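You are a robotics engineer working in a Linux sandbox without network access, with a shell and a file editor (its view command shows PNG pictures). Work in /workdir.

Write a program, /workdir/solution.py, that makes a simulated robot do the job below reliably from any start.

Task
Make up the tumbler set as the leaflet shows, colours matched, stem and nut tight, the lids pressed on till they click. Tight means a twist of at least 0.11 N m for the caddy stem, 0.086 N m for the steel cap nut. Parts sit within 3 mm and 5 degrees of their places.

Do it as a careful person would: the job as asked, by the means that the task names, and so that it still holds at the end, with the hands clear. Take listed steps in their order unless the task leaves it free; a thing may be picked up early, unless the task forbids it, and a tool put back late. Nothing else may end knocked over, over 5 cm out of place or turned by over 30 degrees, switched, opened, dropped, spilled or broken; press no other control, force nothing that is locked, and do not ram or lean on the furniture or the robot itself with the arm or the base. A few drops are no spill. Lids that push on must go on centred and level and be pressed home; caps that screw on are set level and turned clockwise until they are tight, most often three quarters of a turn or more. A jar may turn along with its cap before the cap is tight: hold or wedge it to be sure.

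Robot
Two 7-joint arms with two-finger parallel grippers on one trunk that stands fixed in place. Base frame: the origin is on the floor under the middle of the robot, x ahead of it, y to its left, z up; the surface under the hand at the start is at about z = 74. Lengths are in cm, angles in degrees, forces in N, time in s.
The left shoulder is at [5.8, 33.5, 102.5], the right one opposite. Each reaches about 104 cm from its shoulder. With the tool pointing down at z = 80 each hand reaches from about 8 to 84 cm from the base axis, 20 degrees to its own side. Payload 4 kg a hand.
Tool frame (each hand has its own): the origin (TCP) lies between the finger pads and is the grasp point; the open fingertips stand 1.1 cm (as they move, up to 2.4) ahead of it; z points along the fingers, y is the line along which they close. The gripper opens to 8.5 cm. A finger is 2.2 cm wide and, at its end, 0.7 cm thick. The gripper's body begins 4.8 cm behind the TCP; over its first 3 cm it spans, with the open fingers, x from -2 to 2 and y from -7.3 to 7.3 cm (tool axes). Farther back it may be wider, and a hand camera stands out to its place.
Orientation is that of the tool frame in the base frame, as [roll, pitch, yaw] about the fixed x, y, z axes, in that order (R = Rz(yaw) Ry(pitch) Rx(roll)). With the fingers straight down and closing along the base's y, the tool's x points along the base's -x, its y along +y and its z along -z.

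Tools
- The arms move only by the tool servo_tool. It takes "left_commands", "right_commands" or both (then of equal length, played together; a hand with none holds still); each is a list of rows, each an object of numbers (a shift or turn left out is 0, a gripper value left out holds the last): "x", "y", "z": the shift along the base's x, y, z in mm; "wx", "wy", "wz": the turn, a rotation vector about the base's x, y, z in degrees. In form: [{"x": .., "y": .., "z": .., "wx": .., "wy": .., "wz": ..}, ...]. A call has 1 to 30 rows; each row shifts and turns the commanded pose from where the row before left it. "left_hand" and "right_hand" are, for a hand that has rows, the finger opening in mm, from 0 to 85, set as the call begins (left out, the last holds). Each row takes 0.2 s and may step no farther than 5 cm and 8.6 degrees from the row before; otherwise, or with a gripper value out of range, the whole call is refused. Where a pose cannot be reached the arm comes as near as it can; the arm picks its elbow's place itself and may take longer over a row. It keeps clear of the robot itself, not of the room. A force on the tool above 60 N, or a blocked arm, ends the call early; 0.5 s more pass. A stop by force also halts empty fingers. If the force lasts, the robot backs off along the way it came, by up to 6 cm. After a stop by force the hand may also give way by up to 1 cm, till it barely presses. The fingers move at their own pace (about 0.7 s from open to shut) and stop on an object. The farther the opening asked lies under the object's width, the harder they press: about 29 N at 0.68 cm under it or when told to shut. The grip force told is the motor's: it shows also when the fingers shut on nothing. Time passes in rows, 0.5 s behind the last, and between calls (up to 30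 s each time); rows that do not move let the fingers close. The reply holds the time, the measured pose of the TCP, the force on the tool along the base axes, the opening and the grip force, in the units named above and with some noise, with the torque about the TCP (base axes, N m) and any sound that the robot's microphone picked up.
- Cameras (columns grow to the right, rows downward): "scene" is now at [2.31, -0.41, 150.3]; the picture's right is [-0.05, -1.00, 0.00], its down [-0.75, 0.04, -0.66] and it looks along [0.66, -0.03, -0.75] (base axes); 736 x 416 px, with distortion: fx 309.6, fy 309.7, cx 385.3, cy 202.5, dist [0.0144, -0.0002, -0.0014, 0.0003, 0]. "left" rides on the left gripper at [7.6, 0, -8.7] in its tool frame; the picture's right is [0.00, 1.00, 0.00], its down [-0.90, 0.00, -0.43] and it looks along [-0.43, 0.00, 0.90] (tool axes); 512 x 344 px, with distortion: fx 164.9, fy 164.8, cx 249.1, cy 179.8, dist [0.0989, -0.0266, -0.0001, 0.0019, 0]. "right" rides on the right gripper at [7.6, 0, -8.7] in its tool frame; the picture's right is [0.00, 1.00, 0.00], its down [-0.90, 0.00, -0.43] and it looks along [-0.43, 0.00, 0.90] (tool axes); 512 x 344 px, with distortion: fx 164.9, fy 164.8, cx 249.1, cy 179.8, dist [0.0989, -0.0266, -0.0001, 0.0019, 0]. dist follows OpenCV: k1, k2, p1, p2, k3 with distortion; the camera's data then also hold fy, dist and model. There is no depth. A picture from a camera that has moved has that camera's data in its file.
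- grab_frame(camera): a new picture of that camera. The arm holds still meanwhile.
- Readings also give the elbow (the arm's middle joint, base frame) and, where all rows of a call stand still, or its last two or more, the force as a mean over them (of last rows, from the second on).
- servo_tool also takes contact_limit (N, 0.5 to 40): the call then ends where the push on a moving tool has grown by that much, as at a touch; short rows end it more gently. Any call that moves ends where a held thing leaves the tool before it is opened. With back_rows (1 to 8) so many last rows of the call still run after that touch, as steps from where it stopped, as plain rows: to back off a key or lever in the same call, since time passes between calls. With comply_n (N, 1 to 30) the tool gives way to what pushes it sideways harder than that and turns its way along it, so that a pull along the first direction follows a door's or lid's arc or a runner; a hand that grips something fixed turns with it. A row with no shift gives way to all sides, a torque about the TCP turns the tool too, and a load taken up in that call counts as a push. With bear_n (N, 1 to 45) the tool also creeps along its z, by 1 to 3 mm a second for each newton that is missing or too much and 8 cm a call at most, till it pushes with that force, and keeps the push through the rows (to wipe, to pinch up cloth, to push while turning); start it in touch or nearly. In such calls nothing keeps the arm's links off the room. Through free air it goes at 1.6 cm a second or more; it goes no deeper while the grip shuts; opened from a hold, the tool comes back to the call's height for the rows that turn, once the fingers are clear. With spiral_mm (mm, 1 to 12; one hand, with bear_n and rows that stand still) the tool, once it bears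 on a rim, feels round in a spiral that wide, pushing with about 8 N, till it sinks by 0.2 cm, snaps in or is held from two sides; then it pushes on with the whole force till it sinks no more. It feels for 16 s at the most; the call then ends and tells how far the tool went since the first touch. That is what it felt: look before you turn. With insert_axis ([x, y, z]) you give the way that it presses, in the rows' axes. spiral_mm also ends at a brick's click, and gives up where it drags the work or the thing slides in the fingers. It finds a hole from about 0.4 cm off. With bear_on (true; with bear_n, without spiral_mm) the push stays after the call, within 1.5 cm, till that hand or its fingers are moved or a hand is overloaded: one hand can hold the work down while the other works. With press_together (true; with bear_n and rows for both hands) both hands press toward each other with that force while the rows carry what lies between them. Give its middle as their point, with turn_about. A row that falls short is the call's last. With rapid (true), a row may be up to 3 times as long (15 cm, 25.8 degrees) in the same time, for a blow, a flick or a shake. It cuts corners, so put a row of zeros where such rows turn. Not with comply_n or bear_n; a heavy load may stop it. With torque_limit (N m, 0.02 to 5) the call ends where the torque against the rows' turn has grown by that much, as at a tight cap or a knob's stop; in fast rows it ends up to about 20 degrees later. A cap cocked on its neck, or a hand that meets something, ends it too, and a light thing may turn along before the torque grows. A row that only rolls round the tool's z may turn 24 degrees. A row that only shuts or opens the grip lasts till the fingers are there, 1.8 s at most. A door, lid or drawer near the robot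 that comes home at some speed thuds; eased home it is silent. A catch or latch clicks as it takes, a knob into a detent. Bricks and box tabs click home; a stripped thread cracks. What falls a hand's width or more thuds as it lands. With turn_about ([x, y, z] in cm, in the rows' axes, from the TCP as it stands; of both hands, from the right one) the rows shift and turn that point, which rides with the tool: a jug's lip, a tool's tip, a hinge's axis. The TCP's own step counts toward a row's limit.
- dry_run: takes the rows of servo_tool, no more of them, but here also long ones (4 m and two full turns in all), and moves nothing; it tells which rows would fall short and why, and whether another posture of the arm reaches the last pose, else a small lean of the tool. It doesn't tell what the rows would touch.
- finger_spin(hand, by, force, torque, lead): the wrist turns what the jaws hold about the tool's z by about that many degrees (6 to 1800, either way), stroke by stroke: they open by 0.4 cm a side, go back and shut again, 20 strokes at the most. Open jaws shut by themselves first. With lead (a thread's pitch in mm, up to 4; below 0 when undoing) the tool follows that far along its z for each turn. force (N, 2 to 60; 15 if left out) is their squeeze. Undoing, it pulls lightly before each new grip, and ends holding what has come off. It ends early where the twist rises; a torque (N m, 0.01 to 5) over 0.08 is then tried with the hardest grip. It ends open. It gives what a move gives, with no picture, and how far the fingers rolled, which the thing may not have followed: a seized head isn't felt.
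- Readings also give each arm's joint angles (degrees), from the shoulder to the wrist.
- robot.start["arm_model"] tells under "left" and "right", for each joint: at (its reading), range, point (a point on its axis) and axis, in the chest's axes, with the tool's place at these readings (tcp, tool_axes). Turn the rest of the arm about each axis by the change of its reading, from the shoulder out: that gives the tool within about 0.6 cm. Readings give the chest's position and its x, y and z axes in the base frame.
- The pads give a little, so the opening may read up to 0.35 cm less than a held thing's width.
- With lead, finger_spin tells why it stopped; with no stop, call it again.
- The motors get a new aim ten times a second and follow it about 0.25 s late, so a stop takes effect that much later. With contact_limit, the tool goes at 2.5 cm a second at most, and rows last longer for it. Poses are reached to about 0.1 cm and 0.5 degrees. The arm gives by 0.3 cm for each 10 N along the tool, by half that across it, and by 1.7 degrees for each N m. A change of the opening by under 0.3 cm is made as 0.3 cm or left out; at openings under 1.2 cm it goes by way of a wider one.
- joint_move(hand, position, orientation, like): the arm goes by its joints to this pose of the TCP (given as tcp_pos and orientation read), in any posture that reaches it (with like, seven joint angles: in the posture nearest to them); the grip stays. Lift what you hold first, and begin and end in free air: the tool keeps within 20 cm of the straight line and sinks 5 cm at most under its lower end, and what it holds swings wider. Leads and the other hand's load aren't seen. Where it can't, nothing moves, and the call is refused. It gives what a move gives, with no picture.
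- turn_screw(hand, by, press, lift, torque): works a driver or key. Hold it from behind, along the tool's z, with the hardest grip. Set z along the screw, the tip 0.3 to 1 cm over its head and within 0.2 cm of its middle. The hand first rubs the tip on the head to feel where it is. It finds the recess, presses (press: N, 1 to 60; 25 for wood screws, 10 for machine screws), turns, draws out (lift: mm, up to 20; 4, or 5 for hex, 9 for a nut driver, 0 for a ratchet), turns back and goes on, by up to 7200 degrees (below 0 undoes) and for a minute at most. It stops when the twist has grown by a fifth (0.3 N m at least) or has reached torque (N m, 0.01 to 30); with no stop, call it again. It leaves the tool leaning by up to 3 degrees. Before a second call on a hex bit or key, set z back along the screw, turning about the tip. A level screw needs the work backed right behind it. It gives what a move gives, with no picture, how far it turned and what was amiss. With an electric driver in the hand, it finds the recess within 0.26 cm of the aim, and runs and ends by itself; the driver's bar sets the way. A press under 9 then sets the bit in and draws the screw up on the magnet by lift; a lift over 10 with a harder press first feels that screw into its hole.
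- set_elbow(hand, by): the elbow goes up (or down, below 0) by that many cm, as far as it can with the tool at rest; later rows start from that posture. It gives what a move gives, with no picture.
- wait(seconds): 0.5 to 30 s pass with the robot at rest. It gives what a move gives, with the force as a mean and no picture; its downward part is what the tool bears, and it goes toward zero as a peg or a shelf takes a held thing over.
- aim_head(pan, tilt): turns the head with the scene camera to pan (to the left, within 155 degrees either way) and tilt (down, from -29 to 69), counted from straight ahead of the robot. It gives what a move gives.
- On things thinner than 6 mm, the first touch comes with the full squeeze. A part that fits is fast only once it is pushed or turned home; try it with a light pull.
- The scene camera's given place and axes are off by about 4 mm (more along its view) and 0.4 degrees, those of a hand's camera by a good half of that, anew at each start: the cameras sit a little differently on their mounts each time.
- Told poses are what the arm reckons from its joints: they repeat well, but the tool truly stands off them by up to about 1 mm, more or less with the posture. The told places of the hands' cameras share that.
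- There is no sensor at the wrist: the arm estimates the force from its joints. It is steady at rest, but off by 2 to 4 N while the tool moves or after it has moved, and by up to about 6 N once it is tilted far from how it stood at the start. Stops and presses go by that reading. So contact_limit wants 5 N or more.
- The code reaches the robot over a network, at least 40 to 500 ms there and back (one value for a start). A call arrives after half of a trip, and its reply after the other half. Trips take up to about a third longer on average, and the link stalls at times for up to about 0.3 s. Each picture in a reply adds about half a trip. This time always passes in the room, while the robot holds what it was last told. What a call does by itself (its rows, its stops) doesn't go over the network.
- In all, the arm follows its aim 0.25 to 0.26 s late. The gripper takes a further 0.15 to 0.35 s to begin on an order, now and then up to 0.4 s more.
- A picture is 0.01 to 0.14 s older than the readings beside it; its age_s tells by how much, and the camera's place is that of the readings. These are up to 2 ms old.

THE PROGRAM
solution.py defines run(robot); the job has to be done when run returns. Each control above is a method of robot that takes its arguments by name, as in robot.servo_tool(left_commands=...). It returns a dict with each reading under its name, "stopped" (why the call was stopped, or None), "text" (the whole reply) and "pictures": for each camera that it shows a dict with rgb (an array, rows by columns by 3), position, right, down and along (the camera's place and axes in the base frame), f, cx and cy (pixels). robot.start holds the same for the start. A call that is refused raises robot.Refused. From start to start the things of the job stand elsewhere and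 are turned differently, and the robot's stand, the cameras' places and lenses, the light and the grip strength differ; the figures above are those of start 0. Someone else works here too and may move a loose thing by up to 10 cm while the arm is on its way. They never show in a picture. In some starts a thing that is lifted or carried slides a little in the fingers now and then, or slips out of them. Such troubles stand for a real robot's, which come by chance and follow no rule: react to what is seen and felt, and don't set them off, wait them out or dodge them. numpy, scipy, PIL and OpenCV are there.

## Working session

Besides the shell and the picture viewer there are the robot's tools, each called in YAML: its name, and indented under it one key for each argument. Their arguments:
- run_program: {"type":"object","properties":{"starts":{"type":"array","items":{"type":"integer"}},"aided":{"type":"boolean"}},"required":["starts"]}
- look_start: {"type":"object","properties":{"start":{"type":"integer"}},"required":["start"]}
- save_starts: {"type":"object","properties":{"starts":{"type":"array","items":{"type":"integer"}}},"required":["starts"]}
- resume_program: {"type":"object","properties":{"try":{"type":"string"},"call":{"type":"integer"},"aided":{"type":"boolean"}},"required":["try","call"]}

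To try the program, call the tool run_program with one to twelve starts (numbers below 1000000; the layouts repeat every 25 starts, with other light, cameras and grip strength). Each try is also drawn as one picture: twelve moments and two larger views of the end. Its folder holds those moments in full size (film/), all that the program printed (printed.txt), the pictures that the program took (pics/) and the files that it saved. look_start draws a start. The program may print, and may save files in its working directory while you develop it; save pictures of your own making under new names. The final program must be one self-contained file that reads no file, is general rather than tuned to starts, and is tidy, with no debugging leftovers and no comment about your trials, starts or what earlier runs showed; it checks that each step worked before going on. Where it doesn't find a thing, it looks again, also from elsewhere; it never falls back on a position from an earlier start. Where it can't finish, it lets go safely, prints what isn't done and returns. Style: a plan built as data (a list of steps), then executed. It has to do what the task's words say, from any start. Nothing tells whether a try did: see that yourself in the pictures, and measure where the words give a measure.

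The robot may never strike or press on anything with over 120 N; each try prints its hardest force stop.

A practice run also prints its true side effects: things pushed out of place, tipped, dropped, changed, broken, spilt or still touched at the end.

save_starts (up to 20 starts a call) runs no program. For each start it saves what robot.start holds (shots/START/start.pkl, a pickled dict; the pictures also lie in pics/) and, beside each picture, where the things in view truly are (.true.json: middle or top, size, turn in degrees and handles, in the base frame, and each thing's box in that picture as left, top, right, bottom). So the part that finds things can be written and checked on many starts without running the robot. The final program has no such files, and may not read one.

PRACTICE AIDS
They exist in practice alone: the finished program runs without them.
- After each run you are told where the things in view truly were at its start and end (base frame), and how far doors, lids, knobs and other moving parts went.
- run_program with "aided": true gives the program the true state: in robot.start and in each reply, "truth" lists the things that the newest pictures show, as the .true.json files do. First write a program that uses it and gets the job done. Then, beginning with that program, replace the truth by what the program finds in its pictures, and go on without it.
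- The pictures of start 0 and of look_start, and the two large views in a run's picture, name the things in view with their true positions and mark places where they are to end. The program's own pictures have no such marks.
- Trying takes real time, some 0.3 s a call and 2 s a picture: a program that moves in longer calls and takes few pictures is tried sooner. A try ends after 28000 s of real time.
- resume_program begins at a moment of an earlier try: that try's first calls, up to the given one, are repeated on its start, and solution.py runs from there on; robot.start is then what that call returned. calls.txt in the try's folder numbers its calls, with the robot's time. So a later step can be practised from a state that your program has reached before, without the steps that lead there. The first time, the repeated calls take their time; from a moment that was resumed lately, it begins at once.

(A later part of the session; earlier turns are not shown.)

```bash
cd /workdir; cat src/50_bench.py; sed -n 1,400p src/60_job.py
```

```text
# ----------------------------------------------------------------------------------------------
# What is known of the table
# ----------------------------------------------------------------------------------------------

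class Bench:
    """The caddy, the trays and the parts, where they were last seen; a part that is not found has no pose."""

    def __init__(self):
        self.caddy, self.trays = Caddy(None), {}
        self.parts = [Part(kind, colour) for kind in ("tumbler", "boot", "lid") for colour in COLOURS]
        self.parts += [Part("stem", "wood"), Part("grip", "brown")] + [Part("holder", "wood") for _ in COLOURS]
        self.parts += [Part("straw", "steel") for _ in COLOURS] + [Part("nut", "steel"), Part("pin", "steel")]

    def of_kind(self, kind):
        return [part for part in self.parts if part.kind == kind]

    def part(self, kind, colour=None):
        return next(part for part in self.of_kind(kind) if colour in (None, part.colour))

    def things(self, *but):
        return [thing for thing in [self.caddy] + self.parts if thing.pose is not None and thing not in but]

    def loose(self, *but):
        """The parts that stand or lie about."""
        return self.things(self.caddy, *self.caddy.parts, *but)

    def lost(self):
        return [part for part in self.parts if part.pose is None and part.last_seen is not None]

    def coloured(self):
        """Everything that accounts for some colour in a picture."""
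        rims = [Band("wood", tray.place(square_outline(TRAY_HALF, 0.8)), TRAY_RIM - TABLE) for tray in self.trays.values()]
        return self.things() + self.caddy.bands + rims

    def room(self, *but):
        return Room(self.things(*but), list(self.trays.values()), self.caddy)

    def fill_stands(self):
        """As the kit comes, a straw stands in each holder and the stem on a pin."""
        for straw, holder in zip(self.of_kind("straw"), self.of_kind("holder")):
            straw.pose = holder.pose
        self.part("pin").pose = self.part("stem").pose

    def search(self, view):
        """Look anywhere in a view for the coloured parts that have not been seen yet."""
        unseen = [part for part in self.parts if part.pose is None and part.last_seen is None and part.colour in TINTS]
        spot_all(view, unseen, list(self.trays.values()), self.things())

    def spot_nut(self, view):
        pose, score = spot(view, self.part("nut"), list(self.trays.values()), self.things())
        self.part("nut").pose = pose if score > 0.8 else None

    def spot_near(self, view, part, within):
        """Where a standing part shows best near its place, how well, and the other things that count in the view."""
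        others = [thing for thing in self.things(part) if flat(thing.pose.pos - part.pose.pos) > 1.0]
        return *spot(view, part, list(self.trays.values()), others, part.pose.pos, within), others

    def sighted(self, view, part, within=1.2, needed=0.55):
        """How well the outline of a standing part fits near its place, where it is then put; 0 if it does not show."""
        pose, score, others = self.spot_near(view, part, within)
        if not score > needed:
            return 0.0
        fit = measure([view], part, pose, others=others, search=0.6)
        part.pose = fit.pose if fit.good else pose
        return max(fit.support, 0.01)

    def note_moves(self, view, *but):
        """Follow any coloured part that a view shows to have left its place; one near by that has gone is lost."""
        for part in self.loose(*but):
            if part.colour in TINTS and part.kind != "holder" and not part.studied:
                score = self.spot_near(view, part, 1.2)[1]
                if score < 0.2 and not self.sighted(view, part, 11.0, 0.8):
                    LOG("gone?", part.name, round(score, 2), round(flat(part.pose.pos - view.eye)), low=True)
                    if part.colour in COLOURS and flat(part.pose.pos - view.eye) < 20:
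                        part.lose()

    def caddy_sighted(self, view):
        """Whether the caddy, with what is fitted to it, shows at or near its place; if so it is measured anew."""
        caddy, others = self.caddy, self.loose()
        for shift, step, swing in ((0.3, 0.1, 2), (1.8, 0.2, 24)):
            near = steps(shift, step)
            changes = grid(near, near, [0], [0], [0], steps(swing, 2))
            fit = measure([view], caddy, best_match([view], caddy, caddy.pose, changes, others=others)[0], LYING_FLAT, others)
            LOG("caddy", len(caddy.parts), fit.pose.pos - caddy.pose.pos, round(fit.pose.yaw, 1), round(fit.support, 2), fit.points, low=fit.support < 0.7)
            caddy.missed = not (fit.support > (0.6 if len(caddy.parts) > 3 else 0.75) and fit.points > 40)
            if not caddy.missed:
                caddy.move_to(fit.pose)
                break
        return not caddy.missed

    def knocked_out(self, view, part):
        """Whether a fitted part's colour is gone from its seat while the caddy is in its place; if so it is lost."""
        share = colour_share(view, part, self.things(part))
        LOG("base", part.name, round(share, 2), low=not share > 0.6)
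        if not share < 0.3:
            return False
        pose = part.pose
        self.caddy.parts.remove(part)
        part.lose()
        if self.caddy_sighted(view):
            return True
        part.pose = pose
        self.caddy.parts.append(part)
        return False


# ----------------------------------------------------------------------------------------------
# How the parts are handled
# ----------------------------------------------------------------------------------------------

@dataclass(frozen=True)
class Fitting:
    """How a kind of part is held and where it goes.

    The jaws take it by `diameter`, which may `give`, between the heights `lowest` and `top`, with one of the `leans`.
    When fitted, its foot is `seat` above the caddy's top, having gone `depth` into or over the part of the kind
    `base`. Until it is screwed or pressed home, it stands `proud` of its seat.
    """
    diameter: float
    lowest: float
    top: float
    leans: tuple
    seat: float
    depth: float
    base: str = None
    proud: float = 0.0
    give: float = 0.0

    def hold_at(self, height, bite, lean):
        """The part's pose in the tool frame when the fingertips go `bite` past a height on its axis."""
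        return Stance.aimed(UP * height, tip_reach(self.diameter) - bite, 0, lean).pose.inverse()

    def hold(self, lean):
        """The usual hold at a lean."""
        tips = self.lowest + 1.1 * abs(math.sin(math.radians(lean)))
        bite = min(1.5, (self.top - tips) / 2 / math.cos(math.radians(lean)))
        return self.hold_at(tips + bite * math.cos(math.radians(lean)), bite, lean)

    def odd_holds(self, part):
        """For each lean all round, the holds that get enough of the part between the pads, as (worth, hold)."""
        ends = [z for radius, *ends in part.shape.sections if radius > 0.85 * part.shape.radius for z in ends]
        bottom, top, tip = min(ends), max(ends), tip_reach(self.diameter)
        core, skin = UP * np.arange(bottom + 0.05, top, 0.1)[:, None], replace(part, pose=Pose(np.zeros(3))).skin()
        heights = (bottom + top) / 2 + steps(1, 0.33) if top - bottom < 3 else np.arange(top - 2, bottom + 3, -2.5)
        for lean in steps(180 if part.pose.tilt > 110 else 110, 10):
            holds = []
            for height, bite in grid(heights, BITES):
                hold = self.hold_at(height, bite, lean)
                along, _, ahead = hold.place(core).T
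                pinched = (abs(along) < 1.0) & (ahead < tip - 0.15) & (ahead > tip - 3)
                if (pinched.sum() > 3 and hold.place(skin)[:, 2].min() > -4.3
                        and any(clears(part, hold, sign * part.pose.tilt) for sign in (1, -1))):
                    firm = min(0.1 * pinched.sum(), 1.6) + 0.6 * min(tip - ahead[pinched].mean(), 1.3)
                    holds.append((firm - 0.3 * abs(along[pinched].mean()) - abs(lean) / 60 - height / 30, hold))
            yield sorted(holds, key=lambda entry: -entry[0])


FITTINGS = {
    "stem": Fitting(1.8, 11.7, 15.0, (0, 8, 15, 25), -0.1, 1.2, proud=0.5),
    "grip": Fitting(4.4, 0.3, 1.8, (0, 10, 20), 14.9, 2.9, "stem"),
    "nut": Fitting(1.94, 0.4, 1.3, (0,), 16.7, 1.1, "stem", proud=0.6),
    "boot": Fitting(5.0, 1.2, 2.6, (12, 18, 24), -1.0, 1.0, give=1.6),
    "tumbler": Fitting(4.2, 6.5, 9.5, (10, 18, 26, 0), -0.6, 2.2, "boot"),
    "lid": Fitting(4.4, 0.65, 1.7, (0, 8, 15, 22), 8.2, 0.7, "tumbler", proud=0.1),
    "straw": Fitting(1.2, 11.0, 14.2, (20, 10, 30, 0, -10, 40, 50), -0.1, 10.0, "lid"),
}
BITES = (1.3, 0.9, 0.45, 0.2, -0.1, -0.35)
SIDES = ("foot", "side", "head")
THREADS = {"stem": (0.125, 1330), "nut": (0.1, 2030)}  # pitch, and the degrees for which the thread surely runs free
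SCREW_PRESS = 8.0
STROKE, LONG_STEP, SHORT_STEP = 270.0, 90.0, 16.0
LID_PRESSES = (20, 30, 38, 45)
PRESSING_WIDTH = 1.3
MISSES = ((0, 0), (0, 0), (-0.15, 0), (0.15, 0), (0, 0.15), (0, -0.15), (-0.33, 0), (0.33, 0))  # along and across the pads
SLACK, TIGHT_SLACK = 1.8, 1.0
LIFT = 4.0
HOVER = 1.5
CLEAR_HEIGHT = 90.0
ELBOW_ROOM = 14.0
PARKED = (42.0, 52.0, 104.0)
PARKED_JOINTS = (-75, 34, -79, 89, 33, 84, 130)
USUAL_ROLL = 130.0
WORKING_X = 58.0
CALIBRATION_VIEWS = ((12, 0, 5), (5, 0, 30), (7, 55, 10), (7, 110, 0))


def reaches(room, arm, stances, width, rise, target, roll=USUAL_ROLL):
    """Those of the stances to which a hand can come down by `rise`, as (merit, stance), the best first.

    A good one has room round the hand and within its reach, shows the target to the camera, and is near the `roll`.
    """
    found = []
    for stance in stances:
        if abs(stance.lean) > 85 or abs(stance.bank) > 31:
            continue
        ease = min(arm.chain.ease(stance), arm.chain.ease(stance.raised(rise + 1)))
        if ease > 0 and abs(arm.chain.roll(stance)) < 162:
            gaps = np.array([room.hand_gap(stance.raised(height), width) for height in np.linspace(0, rise, 4)])
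            gap, above_floor = gaps.min(axis=0)
            if gap > 0.3 and above_floor > 0.12:
                sight = room.in_sight(target + 2 * ring(8), stance.raised(rise).pose.place(arm.seat.pos))
                strain = abs(arm.chain.roll(stance) - roll) / 700 + abs(stance.bank) / 30
                found.append((min(gap, 1.6) + 0.15 * min(ease, 4) + sight - strain, stance))
    return sorted(found, key=lambda entry: -entry[0])


def opening(part):
    """How wide the jaws come for a part: narrowly if it has been studied, since it may lie close to something."""
    return FITTINGS[part.kind].diameter + (TIGHT_SLACK if part.studied else SLACK)


def clears(part, hold, tilt):
    """Whether the hand stays off a level surface on which the held part rests at a tilt."""
    stance = Stance.holding(hold, part.shape.resting(np.zeros(3), 0, tilt), 0)
    return abs(stance.lean) < 75 and stance.pose.place(hand_corners(FITTINGS[part.kind].diameter))[:, 2].min() > 0.08


def landing_tilts(part, hold, side):
    """The tilts from which a held part drops onto its foot, side or head, chosen to spare the hand a steep lean.

    A slender part is set down squarely, and on its foot only if the camera sees its length.
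    """
    lean, middle, slender = abs(lean_of(hold)), part.shape.height / 2, part.shape.slender
    tipping = max(math.degrees(math.atan2(radius, middle - bottom))
                  for radius, bottom, _ in part.shape.sections if bottom < middle)
    if side == "foot" and slender:
        tilts = [0.0] if lean_of(hold) > -25 else []
    elif side == "foot":
        tilts = sorted({np.clip(lean - 32, 0, share * tipping) for share in (0.45, 0.85)})
    elif side == "side":
        tilts = [90.0 if slender else np.clip(lean - 50, 75, 105)] if lean > (35 if slender else 65) else []
    else:
        tilts = [180.0] if lean > 145 else []
    return [-math.copysign(tilt, lean_of(hold)) for tilt in tilts]


class Job:
    def __init__(self, robot):
        self.link = Link(robot)
        self.arms = [Arm(self.link, side) for side in ("left", "right")]
        self.bench = Bench()

    # -- moving about

    def way(self, arm, choices, rise):
        """The corners of a free way to `rise` above the first of the stances that a hand can get to, or None."""
        room, goals = self.bench.room(arm.load), [stance.raised(rise) for stance in choices]
        goals = [goal for goal in goals
                 if arm.chain.ease(goal) > 0 and abs(arm.chain.roll(goal)) < 166 and room.gap(arm.hand, goal) > 0.05]
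        return next(filter(None, (room.route(arm.hand, Stance.of(arm.aim), goal) for goal in goals[:4])), None)

    def go(self, arm, choices, rise=0.0):
        """Take a hand to `rise` above the first of the stances that it can get to; returns that stance."""
        for other in self.arms:
            if other is not arm:
                self.park(other)
        corners = self.way(arm, choices, rise)
        LOG("route", arm.side, corners and [c.values.round().astype(int).tolist() for c in corners])
        if corners is None:
            raise Trouble(f"the {arm.side} hand finds no free way")
        arm.sweep(corners)
        arm.settle(corners[-1], within=0.3)
        return arm.near_turn(corners[-1].raised(-rise))

    def park(self, arm):
        """Take a hand aside, out of the other's way and the scene camera's view."""
        parked = Stance(np.array(PARKED) * [1, arm.chain.outward, 1], 180 + 45 * arm.chain.outward, 0)
        if arm.read("joint angles")[1] > 0:
            if np.linalg.norm(arm.pose.pos - parked.pos) < 3:
                return
            corners = self.bench.room(arm.load).route(arm.hand, Stance.of(arm.aim), parked)
            if corners:
                return arm.sweep(corners)
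        if arm.pose.pos[2] < 99:
            raise Trouble(f"the {arm.side} hand finds no way aside")
        arm.swing_to(parked, PARKED_JOINTS)

    def set_jaws(self, arm, widths, stance):
        """Set an empty hand to the first of some openings for which there is room, both here and at a stance."""
        room = self.bench.room()
        for width in widths:
            if all(min(room.hand_gap(at, width)) > 0.25 for at in (arm.stance, stance)):
                return arm.jaws(width)

    def nearest_arm(self, place):
        return min(self.arms, key=lambda arm: flat(arm.pose.pos - place))

    def arm_for(self, place):
        """The arm that holds something, else the one on whose side a place is."""
        return min(self.arms, key=lambda arm: (not arm.load, flat(arm.chain.shoulder - place)))

    # -- looking over the table

    def scene_view(self):
        for arm in self.arms:
            self.park(arm)
        return View(self.link.picture("scene"))

    def survey(self):
        """Take in the whole table from the head."""
        bench = self.bench = Bench()
        view = self.scene_view()
        caddy = find_caddy(view)
        if caddy is None:
            raise Trouble("the caddy is not to be seen")
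        bench.caddy.pose = caddy.pose
        bench.caddy.colours = ring_colours(view, bench.caddy)
        for arm in self.arms:
            tray = find_tray(view, bench.caddy, arm.chain.outward)
            if tray:
                bench.trays[arm.side] = tray
        bench.search(view)
        bench.fill_stands()

    def calibrate(self, arm):
        """Find how the hand's camera sits on its mount, from several views of the caddy's rings."""
        caddy, views = self.bench.caddy, []
        inward = unit((arm.chain.shoulder - caddy.pose.pos) * [1, 1, 0])
        for height, swing, lean in CALIBRATION_VIEWS:
            self.go(arm, [Stance(caddy.pose.pos + back * inward + UP * height, 180 + arm.chain.outward * swing, lean)
                          for back in (2, 5, 8, 11)])
            views.append(arm.look())
        fit = measure_mount(views, caddy)
        LOG("calibrate", arm.side, fit.pose.pos - caddy.pose.pos, round(fit.support, 2))
        if fit.support < 0.8:
            raise Trouble("the caddy's rings are not where they were seen")
        arm.mount, arm.balance = views[0].told.inverse() @ views[0].pose, views[0].balance
        return Pose(np.r_[fit.pose.pos[:2], CADDY_TOP], turn(UP * fit.pose.yaw))

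    def look_down(self, arm, y):
        """A view of the table from high above a place along it."""
        self.go(arm, [Stance(np.array([x, y + aside * arm.chain.outward, 100.0]), 180 + 15 * arm.chain.outward, 12)
                      for aside, x in grid([0, 8, 16], [63, 58, 53])])
        return arm.look()

    def look_over(self, arm):
        """Look down on an arm's side of the table and place what stands there."""
        bench = self.bench
        tray = bench.trays.get(arm.side)
        middle = tray.pos[1] if tray else bench.caddy.pose.pos[1] + 28 * arm.chain.outward
        view = self.look_down(arm, middle)
        tray = find_tray(view, bench.caddy, arm.chain.outward)
        if tray:
            bench.trays[arm.side] = tray
        for part in bench.loose():
            if part.kind not in ("straw", "pin") and not part.studied and abs(part.pose.pos[1] - middle) < 30:
                bench.sighted(view, part, 1.8)
        bench.note_moves(view)
        bench.search(view)
        return view

    def get_bearings(self):
        """Find the kit, calibrate the hand cameras on it, and draw the caddy near."""
        left, right = self.arms
        self.survey()
        bench, pose = self.bench, self.calibrate(right)
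        shift = pose.pos - bench.caddy.pose.pos
        for part in bench.loose():
            part.pose = part.pose.shifted(shift)
        bench.trays = {side: tray.shifted(shift) for side, tray in bench.trays.items()}
        bench.caddy.pose = pose
        view = self.look_over(right)
        bench.fill_stands()
        bench.spot_nut(view)
        self.draw_caddy_near(right)
        self.calibrate(left)
        self.look_over(left)
        LOG("missing", [part.name for part in bench.parts if part.pose is None])

    def check_caddy(self, arm):
        view = arm.look()
        if not self.bench.caddy_sighted(view):
            raise Trouble("the caddy is not where it was")
        return view

    def draw_caddy_near(self, arm):
        """Pinch the wood between the near wells and slide the caddy to where the hands reach over it upright."""
        caddy = self.bench.caddy

        def pinch():
            return Stance.aimed(caddy.pose.place([-4.4, 0, -0.7]), tip_reach(4.1), 180 + caddy.pose.yaw, lean)

        if caddy.pose.pos[0] < WORKING_X + 1.5:
            return
        lean = 20 if caddy.parts else 0
        arm.jaws(5.3)
        self.go(arm, [pinch()], LIFT)
        self.check_caddy(arm)
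        stance, shift = pinch(), np.array([WORKING_X - caddy.pose.pos[0], 0, 0])
        arm.settle(stance.raised(1.5), 0.15)
        arm.glide(stance, 0.5, contact_limit=8)
        arm.jaws(3.3)
        arm.glide(stance.shifted(shift), 0.8)
        arm.jaws(5.3)
        caddy.move_to(caddy.pose.shifted(shift))
        arm.settle(stance.shifted(shift).raised(5), 0.3)
        self.check_caddy(arm)

    # -- finding what has gone from its place

    def lookouts(self, part):
        """Views of the table: from above where a part was last seen or the caddy, over each side, and from the head."""
        place = self.bench.caddy.pose.pos if part.last_seen is None else part.last_seen
        yield self.look_down(self.arm_for(place), place[1])
        for arm in self.arms:
            yield self.look_over(arm)
        yield self.scene_view()

    def viewpoints(self, arm, place, azimuth, height):
        """Easy stances, about so high above a place, from which a hand sees it from about an azimuth; the best first."""
        stances = [Stance.aimed(place, (height + more) / math.cos(math.radians(lean)), azimuth + swing, lean)
                   for more, swing, lean in grid([0, 5, 10], steps(30, 15), steps(30, 15))]
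        stances = [stance for stance in stances if arm.chain.ease(stance) > 1.5 and abs(arm.chain.roll(stance)) < 145]
        found = reaches(self.bench.room(), arm, stances, OPEN, 0, place)
        found.sort(key=lambda entry: entry[1].pos[2] / 15 + abs(entry[1].lean - 15) / 80 - entry[0])
        return [stance for _, stance in found]

    def look_round(self, place, height):
        """The arm that best gets round a place, and its views from up to three sides."""
        def sides_for(arm):
            sides = (self.viewpoints(arm, place, 180 + side * arm.chain.outward, height) for side in (0, 120, -120))
            return list(filter(None, sides))

        arm, sides = max(((arm, sides_for(arm)) for arm in self.arms),
                         key=lambda entry: len(entry[1]) - flat(entry[0].chain.shoulder - place) / 200)
        views = []
        for choices in sides:
            self.go(arm, choices)
            if arm.width < OPEN - 0.3:
                arm.jaws(OPEN)
            views.append(arm.look())
        return arm, views

    def tell_ends(self, arm, part, views):
        """Make sure which end of a cup is open, if need be by looking along it, and put its pose right."""
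        others = self.bench.things(part)
        for along in sorted((part.pose.axis, -part.pose.axis), key=lambda along: along[0]):
            if abs(top_is_open(views, part, others)) < 0.05:
                choices = self.viewpoints(arm, part.middle + along * part.shape.height / 2, bearing_of(along), 6)
                if choices:
                    self.go(arm, choices)
                    views.append(arm.look())
        LOG("   ends", round(top_is_open(views, part, others), 2), len(views), low=True)
        if top_is_open(views, part, others) < 0:
            part.pose = measure_anyhow(views, part, [part.flipped], others).pose

    def study(self, part, place):
        """Look at a place from several sides and measure the part there, however it lies; returns whether it is there."""
        bench, room, poses = self.bench, self.bench.room(), [Pose(place)]
        for _ in range(2):
            arm, views = self.look_round(place, max(part.shape.height + 3, 8))
            if not views:
                return False
            fit = measure_anyhow(views, part, poses_by_colour(views, part, bench.coloured(), place) + poses, room.things)
            middle, poses = fit.pose.place(UP * part.shape.height / 2), [fit.pose]
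            fit = at_rest(views, part, fit, room.floor(middle[None])[0], room.things)
            LOG("study", part.name, place, fit.pose.place(UP * part.shape.height / 2), fit.pose.axis, round(fit.support, 2), fit.points, len(views), low=True)
            if not fit.good or flat(middle - place) < 3.5:
                break
            place = np.r_[middle[:2], place[2]]
        if not (fit.good and fit.support > 0.55 and room.admits(replace(part, pose=fit.pose), views)):
            return False
        part.pose, part.studied = fit.pose, True
        if part.kind in CUPS:
            self.tell_ends(arm, part, views)
        elif part.kind == "grip" and fit.pose.tilt > 90:
            part.pose = part.flipped
        return True

    def find(self, part, seat=None):
        """Look for a part that has no pose: on its seat if it was last seen over that, then wherever its colour shows.

        The nut shows badly on its seat; whether it is there is felt when it is gripped for screwing.
        """
        bench, tried = self.bench, []
        if seat is not None and part.last_seen is not None and flat(part.last_seen - seat) < 2:
            if part.kind == "nut":
                part.pose = Pose(seat + UP * FITTINGS[part.kind].proud)
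            if part.pose or self.study(part, seat):
                return
        for view in self.lookouts(part):
            bench.note_moves(view)
            if part.kind == "nut":
                bench.spot_nut(view)
            for place in islice(patches(view, part, bench.coloured()), 2):
                if part.pose is None and all(flat(place - other) > 3 for other in tried):
                    tried.append(place)
                    self.study(part, place)
            if part.pose:
                return

    def find_caddy_again(self):
        bench = self.bench
        view = self.look_down(self.arm_for(bench.caddy.pose.pos), bench.caddy.pose.pos[1])
        if not bench.caddy_sighted(view):
            before, found = bench.caddy.pose, find_caddy(view)
            bench.caddy.move_to(found.pose if found else before)
            if not bench.caddy_sighted(view):
                bench.caddy.move_to(before)
                raise Trouble("the caddy is not to be found")

    # -- picking up and putting down

    def reachable(self, arm, part, stances, width, place, rise, roll):
```

```bash
cd /workdir; sed -n 401,900p src/60_job.py
```

```text
        """Those of the stances at which a hand can take or leave a part on a place, as (merit, stance), the best first."""
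        stacked = [other for other in self.bench.parts if other.pose and flat(other.pose.pos - place) < 1.0]
        return reaches(self.bench.room(part, *stacked), arm, stances, width, rise,
                       place + UP * min(FITTINGS[part.kind].top, rise), roll)

    def takings(self, arm, part, hold, pose, roll=USUAL_ROLL):
        """The reachable stances, all round its axis, that get a hold on a part at a pose."""
        level = turn(UP * bearing_of(pose.axis)) @ turn([0, pose.tilt, 0])
        stances = [Stance.of(Pose(pose.pos, level @ turn(UP * spin)) @ hold.inverse()) for spin in range(0, 360, 10)]
        return self.reachable(arm, part, stances, opening(replace(part, studied=part.studied and pose is part.pose)),
                              pose.pos, LIFT, roll)

    def leavings(self, arm, part, hold, place, rise, tilt=0.0, roll=USUAL_ROLL):
        """The reachable stances in which a held part touches down on a place."""
        stances = [Stance.holding(hold, part.shape.resting(place, azimuth, tilt), azimuth) for azimuth in range(0, 360, 10)]
        return self.reachable(arm, part, stances, FITTINGS[part.kind].diameter + SLACK, place, rise, roll)

    def landings(self, arm, part, hold, side):
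        """The free spots on which a hand can set a part down on one of its sides, each with its tilt and the stances.

        A part that is laid down does not point away from the robot, so that it can be stood up from there.
        """
        def lies_well(stance):
            lying = part.shape.resting(spot + UP, bearing_of((stance.pose @ hold).axis), 90)
            return lying.axis[0] < 0.35 and room.part_gap(replace(part, pose=lying)) > 0.95

        room, tilts = self.bench.room(part), landing_tilts(part, hold, side)
        spots = self.free_spots(part, min(part.shape.height / 2, 4.5) if side == "side" else 0) if tilts else []
        for tilt, spot in product(tilts, spots[:20] + spots[20::6]):
            stances = [stance for _, stance in self.leavings(arm, part, hold, spot + 0.3 * UP, HOVER, tilt)
                       if side != "side" or lies_well(stance)]
            if len(stances) > 1:
                yield spot, tilt, stances

    def free_spots(self, part, reach):
        """Level places with room for a part, or for a thing of some reach, those handiest for both arms first."""
        bench, room, reach = self.bench, self.bench.room(part), max(reach, part.shape.radius, 2.0)
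        spots = grid(np.arange(52.0, 76, 2), bench.caddy.pose.pos[1] + np.arange(-44.0, 45, 2), [0])
        spots[:, 2] = room.floor(spots)
        level = np.all([room.floor(spots + (reach + 1.5) * spoke) == spots[:, 2] for spoke in ring(12)], axis=0)
        tall = room.points[room.points[:, 2] > TRAY_RIM + 0.1]
        return sorted((spot for spot in spots[level & (spots[:, 2] <= TRAY_FLOOR)]
                       if flat(tall - spot).min() > reach + 2.5 and flat(room.points - spot).min() > reach + 1.5),
                      key=lambda spot: max(flat(spot - arm.chain.shoulder) for arm in self.arms))

    def can_carry(self, arm, part, hold, take, leave):
        hand = Hand(arm.chain, FITTINGS[part.kind].diameter, part, hold)
        return self.bench.room(part).route(hand, take.raised(LIFT), leave) is not None

    def choose_grasp(self, part, pose, goal, rise):
        """The arm, the usual hold and its stances that take a part from a pose to `rise` above a place; or None."""
        fitting, choices = FITTINGS[part.kind], []
        for arm in self.arms:
            for rank, hold in enumerate(map(fitting.hold, fitting.leans)):
                leaving = self.leavings(arm, part, hold, goal, rise)
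                taking = leaving and self.takings(arm, part, hold, pose, arm.chain.roll(leaving[0][1]))
                if len(taking) > 1 and len(leaving) > 1:
                    choices.append((0.12 * rank - taking[1][0] - leaving[1][0], arm, hold, taking, leaving[0][1]))
        for _, arm, hold, taking, leave in sorted(choices, key=lambda choice: choice[0])[:4]:
            if self.can_carry(arm, part, hold, taking[0][1], leave.raised(rise)):
                return arm, hold, [stance for _, stance in taking]
        return None

    def best_taking(self, arm, part, holds):
        """The first of a few of these holds that a hand can get on a part, as (merit, arm, hold, stances); or None."""
        for worth, hold in holds[::len(holds) // 5 + 1]:
            taking = self.takings(arm, part, hold, part.pose)
            if taking:
                return worth + taking[0][0] - abs(taking[0][1].lean) / 90, arm, hold, [stance for _, stance in taking]
        return None

    def choose_detour(self, part):
        """The arm, any hold and its stances that take a part to a free spot, if possible to stand there; or None."""
        fitting = FITTINGS[part.kind]
        usual, odd = [[(-lean / 80, fitting.hold(lean))] for lean in (0, 10, 20, 30)], list(fitting.odd_holds(part))
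        for groups, side in [(usual, "foot")] + [(odd, side) for side in SIDES]:
            groups = [[(worth, hold) for worth, hold in holds
                       if any(clears(part, hold, tilt) for tilt in landing_tilts(part, hold, side))] for holds in groups]
            choices = filter(None, (self.best_taking(arm, part, holds) for holds in groups for arm in self.arms))
            for _, arm, hold, stances in sorted(choices, key=lambda choice: -choice[0])[:12]:
                ends = (leavings[0].raised(HOVER) for *_, leavings in islice(self.landings(arm, part, hold, side), 2))
                if any(self.can_carry(arm, part, hold, stances[0], end) for end in ends):
                    return arm, hold, stances
        return None

    def sight_before_taking(self, arm, part):
        """Measure a part from just above it; returns whether it is still at its place. If it is in doubt, it is lost."""
        bench, view, before = self.bench, arm.look(), part.pose
        bench.note_moves(view, part)
        if part.studied:
            freedom = Freedom((0.2, 0.2, 0.05, 1, 1, 1), pivot=UP * part.shape.height / 2)
            fit = measure([view], part, before, freedom, bench.things(part))
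            part.pose, seen = fit.pose if fit.good else before, fit.support > 0.3 or fit.points < 20
        elif part.kind == "straw":
            fit = measure([view], part, before, Freedom((1, 1, 0.001, 2, 2, 0.001)), bench.things(part), 0.5)
            part.pose, seen = fit.pose, fit.good
        else:
            support = bench.sighted(view, part) or bench.sighted(view, part, 11.0, 0.75)
            seen = support > (0 if part.kind == "nut" or flat(part.pose.pos - before.pos) > 1.0 else 0.5)
        LOG("sight", part.name, part.pose.pos - before.pos, round(part.pose.tilt, 1), round(locals().get("support") or locals().get("fit", Fit(0, 0, 0)).support, 2), low=flat(part.pose.pos - before.pos) > 0.6 or not seen)
        if not seen:
            part.lose()
        return seen and flat(part.pose.pos - before.pos) < 1.0

    def grip(self, arm, part, stance):
        """Come down to a stance and shut the jaws on a part."""
        fitting = FITTINGS[part.kind]
        arm.jaws(opening(part))
        arm.glide(stance.raised(0.5), 0.6, contact_limit=10)
        if arm.pose.pos[2] > stance.pos[2] + 0.9:
            part.lose()
            raise Trouble(f"the fingers met something on their way to the {part.name}")
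        arm.settle(stance)
        arm.jaws(0)
        LOG("grip", part.name, arm.side, stance.values, arm.width, arm.read("grasp_force"), low=part.studied)
        if not fitting.diameter - fitting.give - 0.45 < arm.width < fitting.diameter + 0.3:
            part.lose()
            raise Trouble(f"the jaws missed the {part.name}")

    def grip_crosswise(self, arm, part, hold, stance):
        """Grip a part anew at right angles, which centres it between the pads both ways; returns the new stance."""
        part.pose = stance.pose @ hold
        arm.jaws(opening(part))
        arm.rise(LIFT)
        stances = [other for _, other in self.takings(arm, part, hold, part.pose, arm.read("joint angles")[6])]
        stances.sort(key=lambda other: abs(other.pose.rot[:, 1] @ stance.pose.rot[:, 1]) // 0.25)
        stance = self.go(arm, stances, LIFT)
        self.grip(arm, part, stance)
        return stance

    def pick(self, part, arm, hold, stances):
        """Take a part from one of the stances and lift it, unless it turns out to have been moved."""
        fitting, before = FITTINGS[part.kind], part.pose
        self.set_jaws(arm, (OPEN, opening(part)), stances[0].raised(LIFT))
        stance = self.go(arm, stances, LIFT)
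        if not self.sight_before_taking(arm, part):
            return
        stance = arm.near_turn(Stance.of(part.pose @ before.inverse() @ stance.pose))
        spread = (0.2, 0.03, 0.2, 0.3, 2.0) if part.studied else (0.3, 0.03, 0.001, 0.001, 0.001)
        self.grip(arm, part, stance)
        if part.kind == "nut" and abs(lean_of(hold)) < 1:
            jaws, stance = stance.pose.rot[:, 1], self.grip_crosswise(arm, part, hold, stance)
            spread = (0.03 + 0.3 * abs(jaws @ stance.pose.rot[:, 1]), 0.03, 0.001, 0.001, 0.001)
        part.squash = min(1.0, (arm.width + 0.1) / fitting.diameter) if fitting.give else 1.0
        arm.load, arm.hold, arm.held_width, part.turned = part, arm.pose.inverse() @ stance.pose @ hold, arm.width, 0.0
        arm.hold.pos[1] = 0.0
        fit = self.measure_load(arm, arm.look(), spread, slid=part.studied)
        if part.studied and fit.support < 0.28 and fit.points >= 40:
            self.let_go(arm, None, opening(part))
            raise Trouble(f"the {part.name} is not between the pads as it should be")
        arm.play(stance.line_to(stance.raised(1.0), 0.3) + stance.raised(1.0).line_to(stance.raised(LIFT), 0.6))

    def take(self, part, goal, rise, shifted):
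        """Pick a part up, if possible so that it can go straight to the goal.

        If it is hemmed in, pick up a neighbour that is not among those `shifted` already.
        """
        choice = self.choose_grasp(part, part.pose, goal, rise) or self.choose_detour(part)
        if choice:
            return self.pick(part, *choice)
        for other in sorted(self.bench.loose(part, *shifted), key=lambda other: flat(other.middle - part.middle)):
            if other.kind in FITTINGS and not other.shape.slender and flat(other.middle - part.middle) < ELBOW_ROOM - 2:
                choice = self.choose_detour(other)
                if choice:
                    return self.pick(other, *choice)
        part.lose()
        raise Trouble(f"neither hand can take the {part.name}")

    def can_deliver(self, arm, goal, rise):
        """Whether a hand holds its part in a way that is fit for putting it in, and can get to the goal with it."""
        part, leans = arm.load, FITTINGS[arm.load.kind].leans
        return (min(leans) - 14 < lean_of(arm.hold) < max(leans) + 8
                and self.way(arm, [stance for _, stance in self.leavings(arm, part, arm.hold, goal, rise)], rise))

    def fetch(self, part, goal, rise):
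        """Get a part into a hand that can take it to the goal and return that arm; None if it turns out to be there."""
        shifted = []
        for _ in range(20):
            arm = next((arm for arm in self.arms if arm.load), None)
            if arm and arm.load is not part:
                shifted.append(arm.load)
                self.put_down(arm, lambda spot: part.pose is None or flat(spot - part.middle) > ELBOW_ROOM)
            elif arm and self.can_deliver(arm, goal, rise):
                return arm
            elif arm:
                self.put_down(arm, lambda spot: self.choose_grasp(part, Pose(spot), goal, rise))
            elif part.pose is None:
                self.find(part, goal)
                if part.pose is None:
                    raise Trouble(f"the {part.name} is not to be found")
            elif self.bench.lost():
                other = self.bench.lost()[0]
                self.find(other)
                other.last_seen = None
            elif np.linalg.norm(part.pose.pos - goal - UP * FITTINGS[part.kind].proud) < 0.4 and part.pose.tilt < 4:
                return None
            else:
                self.take(part, goal, rise, shifted)
        raise Trouble(f"the {part.name} does not get into a hand")

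    def measure_load(self, arm, view, spread=(0.1, 0.03, 0.1, 0.3, 1.0), slid=False):
        """Measure how the held part sits between the pads: along them, across them, in height and in tilt.

        If it may have `slid`, it is also looked for farther from where it sat.
        """
        part, tool = arm.load, view.hand[0]
        across = tool.rot[:, 1]
        axes = np.array([np.cross(across, part.pose.axis), across, part.pose.axis]).T
        freedom = Freedom(spread + (0.001,), axes, UP * part.pose.local(tool.pos)[2])
        others = self.bench.things(part, self.bench.caddy)
        fit = measure([view], part, part.pose, freedom, others)
        LOG("load", part.name, round(fit.support, 2), fit.points, (fit.pose.pos - part.pose.pos) @ axes, round(fit.pose.tilt, 2), low=np.linalg.norm(fit.pose.pos - part.pose.pos) > 0.25 or not fit.good)
        if slid:
            slides = grid(steps(0.9, 0.15), [0], np.arange(-1.5, 0.7, 0.15), [0], steps(16, 1), [0])
            start = best_match([view], part, part.pose, slides, freedom, others)[0]
            far = measure([view], part, start, replace(freedom, spread=(0.3, 0.03, 0.3, 0.3, 3, 0.001)), others)
            LOG("  far", round(far.support, 2), far.points, (far.pose.pos - part.pose.pos) @ axes, round(far.pose.tilt, 2), low=far.support > fit.support + 0.15)
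            fit = far if far.support > max(fit.support + 0.2, 0.55) and far.points >= 50 else fit
        if fit.good:
            part.pose, arm.hold = fit.pose, tool.inverse() @ fit.pose
        return fit

    def let_go(self, arm, foot, width=None):
        """Open the jaws and leave the part standing on a place; without one, it has to be found again."""
        part, arm.load = arm.load, None
        part.lose()
        if foot is not None:
            part.pose = Pose(foot)
        arm.jaws(width or opening(part))

    def put_down(self, arm, suits=lambda spot: True):
        """Set the held part down on a free spot, if possible upright and on one that suits."""
        part = arm.load
        landings = (landing for side in SIDES for fussy in (True, False)
                    for landing in self.landings(arm, part, arm.hold, side) if not fussy or suits(landing[0]))
        spot, tilt, stances = next((landing for landing in landings if self.way(arm, landing[2], HOVER)), [None] * 3)
        if spot is None:
            raise Trouble(f"there is no place to set the {part.name} down")
        azimuth = self.go(arm, stances, HOVER).azimuth
        self.measure_load(arm, arm.look(), slid=True)
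        stance = Stance.holding(arm.hold, part.shape.resting(spot, azimuth, tilt), azimuth)
        LOG("put down", part.name, spot, round(tilt), stance.values, low=True)
        arm.settle(stance.raised(HOVER), 0.15)
        arm.glide(stance.raised(-0.8), 0.1, contact_limit=5)
        part.pose = arm.pose @ arm.hold
        self.let_go(arm, np.r_[part.pose.pos[:2], spot[2]] if abs(tilt) < 30 else None)
        arm.rise(LIFT)

    # -- fitting

    def fitted(self, kind, well):
        """The part of a kind that is fitted at a well, or in the middle if that is None."""
        caddy = self.bench.caddy
        middle = caddy.pose.pos if well is None else caddy.pose.place(WELLS[well])
        return next((part for part in caddy.parts if part.kind == kind and flat(part.pose.pos - middle) < 2), None)

    def seat(self, kind, well):
        """Where the foot of a part is to end."""
        fitting, caddy = FITTINGS[kind], self.bench.caddy
        if fitting.base in SNUG:
            base = self.fitted(fitting.base, well)
            middle = base.pose.place(UP * (fitting.seat + fitting.depth - FITTINGS[base.kind].seat))
        else:
            middle = caddy.pose.pos if well is None else caddy.pose.place(WELLS[well])
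        return np.r_[middle[:2], CADDY_TOP + fitting.seat]

    def part_for(self, kind, well):
        """The loose part that belongs at a well; of the straws, one that is in hand or astray, else the leftmost."""
        bench = self.bench
        if kind != "straw":
            return bench.part(kind, None if well is None else bench.caddy.colours[well])
        straws = [straw for straw in bench.of_kind(kind) if straw not in bench.caddy.parts]
        return max(straws, key=lambda straw: (any(arm.load is straw for arm in self.arms),
                                              straw.studied or straw in bench.lost(),
                                              straw.pose.pos[1] if straw.pose else -math.inf))

    def measure_fitted(self, view, part, spread):
        """Measure a fitted part near its pose; returns whether it shows there."""
        freedom = Freedom((spread, spread, spread, 0.5, 0.5, 0.001))
        fit = measure([view], part, part.pose, freedom, self.bench.things(part), search=spread)
        LOG("fitted", part.name, fit.pose.pos - part.pose.pos, round(fit.pose.tilt, 1), round(fit.support, 2), fit.points, low=fit.support < 0.55 or np.linalg.norm(fit.pose.pos - part.pose.pos) > 0.25)
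        if fit.good:
            part.pose = fit.pose
        return fit.good

    def line_up(self, arm, well, azimuth, miss):
        """Measure the held part and its seat, and hold it just over that seat, off by `miss`."""
        part, fitting, view = arm.load, FITTINGS[arm.load.kind], arm.look()
        base = fitting.base and self.fitted(fitting.base, well)
        self.measure_load(arm, view, slid=True)
        if fitting.base in CUPS and self.bench.knocked_out(view, base):
            raise Trouble(f"the {base.name} has left its seat")
        if not self.bench.caddy_sighted(view):
            raise Trouble("the caddy is not where it was")
        if fitting.base in SNUG:
            self.measure_fitted(view, base, 0.08)
        seated = Stance.holding(arm.hold, Pose(self.seat(part.kind, well) + turn(UP * azimuth)[:, :2] @ miss), azimuth)
        arm.settle(seated.raised(fitting.depth + 0.4))
        return seated

    def lower(self, arm, seated):
        """Lower the held part onto its seat; returns whether it went in, and if not, lifts it again.

        The grip has so little play on the rod that it may have to feel for it. A part that meets nothing has missed.
        """
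        def short():
            return arm.pose.pos[2] - seated.pos[2] - fitting.proud

        part, fitting = arm.load, FITTINGS[arm.load.kind]
        entered = seated.raised(max(fitting.depth - 1.0, fitting.proud - 0.5))
        if not arm.glide(entered, 0.15, contact_limit=6)["stopped"] and fitting.depth > 1.5:
            arm.glide(seated.raised(-0.4), 0.4, contact_limit=6)
        if part.kind == "grip" and short() > 0.8:
            arm.stay(2, bear_n=8, spiral_mm=8, insert_axis=[0, 0, -1])
        LOG("lower", part.name, round(short(), 2), low=not -0.2 < short() < 0.2)
        if -0.3 < short() < min((fitting.depth - fitting.proud) / 2, 0.8):
            return True
        arm.rise(fitting.depth - fitting.proud - short() + HOVER)
        return False

    def insert(self, arm, well, rise):
        """Take the held part to its seat, leave it there, and see that it is in."""
        part = arm.load
        leaving = self.leavings(arm, part, arm.hold, self.seat(part.kind, well), rise, roll=arm.read("joint angles")[6])
        azimuth = self.go(arm, [stance for _, stance in leaving], rise).azimuth
        if not any(self.lower(arm, self.line_up(arm, well, azimuth, miss)) for miss in MISSES):
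            self.put_down(arm)
            raise Trouble(f"the {part.name} does not go in")
        self.let_go(arm, self.seat(part.kind, well) + UP * FITTINGS[part.kind].proud)
        arm.rise(3.0)
        if part.kind != "nut" and not self.measure_fitted(arm.look(), part, 0.15):
            part.lose()
            raise Trouble(f"the {part.name} is not in its seat")

    def fit(self, kind, well=None):
        """Bring a part to its seat; if the part that it goes into has been knocked out, that one first."""
        part, rise, base = self.part_for(kind, well), FITTINGS[kind].depth + HOVER, FITTINGS[kind].base
        if base and not self.fitted(base, well):
            self.fit(base, well)
        arm = self.fetch(part, self.seat(kind, well), rise)
        if arm:
            self.insert(arm, well, rise)
        self.bench.caddy.parts.append(part)

    def press_lid(self, well):
        """Press on the middle of a lid with the fingertips until it clicks."""
        lid = self.fitted("lid", well)
        arm = self.nearest_arm(lid.pose.pos)
        top = lid.pose.place(UP * lid.shape.height)
        stances = [Stance.aimed(top, tip_reach(PRESSING_WIDTH), azimuth, lean)
                   for lean in (0, 8, 16) for azimuth in range(0, 360, 10)]
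        stances = [stance.shifted(-1.1 * np.sign(stance.lean) * stance.pose.rot[:, 0]) for stance in stances]
        room = self.bench.room(lid, self.fitted("tumbler", well))
        found = reaches(room, arm, stances, PRESSING_WIDTH, 2.0, top, arm.read("joint angles")[6])
        arm.jaws(PRESSING_WIDTH)
        stance = self.go(arm, [entry[1] for entry in sorted(found, key=lambda entry: 0.04 * entry[1].lean - entry[0])], 2.0)
        self.check_caddy(arm)
        stance = stance.shifted(lid.pose.place(UP * lid.shape.height) - top)
        arm.settle(stance.raised(0.6), 0.15)
        arm.glide(stance.raised(-0.5), 0.15, contact_limit=5)
        short = arm.pose.pos[2] - stance.pos[2]
        for force in LID_PRESSES if abs(short) < 0.4 else ():
            if lid.clicked:
                break
            lid.clicked = "snap" in arm.stay(4, bear_n=force, insert_axis=[0, 0, -1])["text"]
            LOG("press", lid.name, round(short, 2), force, arm.read("force"), lid.clicked, low=lid.clicked)
        arm.rise(3.0)
        if not lid.clicked:
            raise Trouble(f"the {lid.name} does not click")

    # -- screwing

    def regrip(self, arm, part):
        """Wind the open hand back, and take the part on the caddy's middle again, upright and pressing on it."""
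        def stance(rise):
            foot = self.bench.caddy.pose.pos + UP * (fitting.seat + rise)
            return Stance.holding(fitting.hold(0), Pose(foot), arm.stance.azimuth)

        fitting = FITTINGS[part.kind]
        arm.glide(stance(1.1 + fitting.proud))
        arm.spin(150 + arm.chain.outward * arm.read("joint angles")[6])
        self.check_caddy(arm)
        arm.settle(stance(0.1))
        arm.spin(-8)
        arm.jaws(0)
        if arm.width < fitting.diameter - 0.5:
            self.bench.caddy.parts.remove(part)
            part.pose = part.last_seen = None
        if abs(arm.width - fitting.diameter) > 0.3:
            arm.jaws(fitting.diameter + SLACK)
            raise Trouble(f"the {part.name} is not on its thread")
        arm.stay(3, bear_n=SCREW_PRESS)

    def stroke(self, arm, part):
        """Turn the held part clockwise, in short steps once the thread's free run is over, until something else gives.

        Returns how far the hand turned and what gave: "caddy" if that turned along, "grip" if the jaws slipped
        (at which the hand sinks faster than the thread), else None.
        """
        caddy, fitting, (pitch, free_run) = self.bench.caddy, FITTINGS[part.kind], THREADS[part.kind]
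        yaw, turned, heights = caddy.pose.yaw, 0.0, [arm.pose.pos[2]]
        while turned < STROKE - SHORT_STEP:
            step = np.clip(free_run - part.turned, SHORT_STEP, min(LONG_STEP, STROKE - turned))
            azimuth = arm.stance.azimuth
            arm.spin(-step, bear_n=SCREW_PRESS, torque_limit=0.5)
            step_made = max((azimuth - arm.stance.azimuth + 10) % 360 - 10, 5)
            turned, part.turned = turned + step_made, part.turned + step_made
            heights = (heights[-5:] if step == SHORT_STEP else heights[-1:]) + [arm.pose.pos[2] + pitch * turned / 360]
            proud = max(fitting.proud - pitch * part.turned / 360, 0)
            part.pose = Pose(caddy.pose.pos + UP * (fitting.seat + proud))
            self.check_caddy(arm)
            LOG("   turned", round(part.turned), round(heights[0] - heights[-1], 2), round(wrap(yaw - caddy.pose.yaw), 1), arm.read("wrist_torque")[2], arm.width, arm.read("grasp_force"))
            if wrap(yaw - caddy.pose.yaw) > 4:
                return turned, "caddy"
            if heights[0] - heights[-1] > (0.1 if step == SHORT_STEP else 0.2):
                return turned, "grip"
        return turned, None

    def screw_down(self, kind):
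        """Turn a part on its thread until it is tight.

        The wrist's torque reading is too rough to tell. But it takes about twice the asked twist to make the
        pressed-down caddy turn along, or to make the hardest grip slip; a slip counts once it comes again at once.
        """
        if not self.fitted(kind, None):
            self.fit(kind)
        part, fitting, slipped = self.fitted(kind, None), FITTINGS[kind], False
        if part.pose.pos[0] > WORKING_X + 4:
            self.draw_caddy_near(self.nearest_arm(part.pose.pos))
        stances = [Stance.holding(fitting.hold(0), Pose(part.pose.pos), azimuth) for azimuth in range(0, 360, 30)]
        arm = max(self.arms, key=lambda arm: min(arm.chain.ease(stances[0].raised(3)), 2)
                  - flat(arm.pose.pos - part.pose.pos) / 100)
        arm.jaws(fitting.diameter + SLACK)
        if flat(arm.pose.pos - part.pose.pos) > 2:
            self.go(arm, sorted(stances, key=lambda stance: abs(arm.chain.roll(stance))), LIFT)
        for _ in range(16):
            self.regrip(arm, part)
            turned, gave = self.stroke(arm, part)
            arm.jaws(fitting.diameter + SLACK)
            arm.rise(1.0)
            LOG("stroke", kind, round(part.turned), gave, low=gave)
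            if gave == "caddy" or gave and slipped and turned < 7 * SHORT_STEP:
                break
            slipped = gave == "grip"
        else:
            raise Trouble(f"the {kind} does not get tight")
        arm.rise(3.0)
        if part.turned < THREADS[kind][1]:
            raise Trouble(f"the {kind} binds before it is down on its seat")
        part.pose = Pose(self.seat(kind, None))

    # -- getting clear

    def back_off(self):
        """Let go of anything that is not a load, and lift the hands clear; high if it is not known where a thing is."""
        for arm in self.arms:
            arm.aim = arm.pose
            if not arm.load and arm.read("grasp_force") > 5 and arm.width > 0.2:
                arm.jaws(min(arm.width + SLACK, OPEN))
            if self.bench.room(arm.load).gap(arm.hand, arm.stance) < 1.5 and arm.chain.ease(arm.stance.raised(3)) > 0:
                arm.rise(3.0)
            roll = arm.read("joint angles")[6]
            unwound = replace(arm.stance, azimuth=arm.stance.azimuth + arm.chain.outward * math.copysign(30, roll))
            if abs(roll) > 168 and self.bench.room(arm.load).gap(arm.hand, unwound) > 1.0:
                arm.glide(unwound)
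            rise = CLEAR_HEIGHT - arm.pose.pos[2]
            if (self.bench.lost() or self.bench.caddy.missed) and rise > 1:
                self.go(arm, [Stance.of(arm.aim).raised(share * rise) for share in (1, 0.7, 0.4, 0)])

    def recover(self):
        """Get ready to try a step again."""
        self.back_off()
        if self.bench.caddy.missed:
            self.find_caddy_again()

    def withdraw(self):
        """Set down whatever a hand still holds, and take both hands aside."""
        for arm in self.arms:
            if arm.load:
                self.put_down(arm)
        for arm in self.arms:
            self.park(arm)
```

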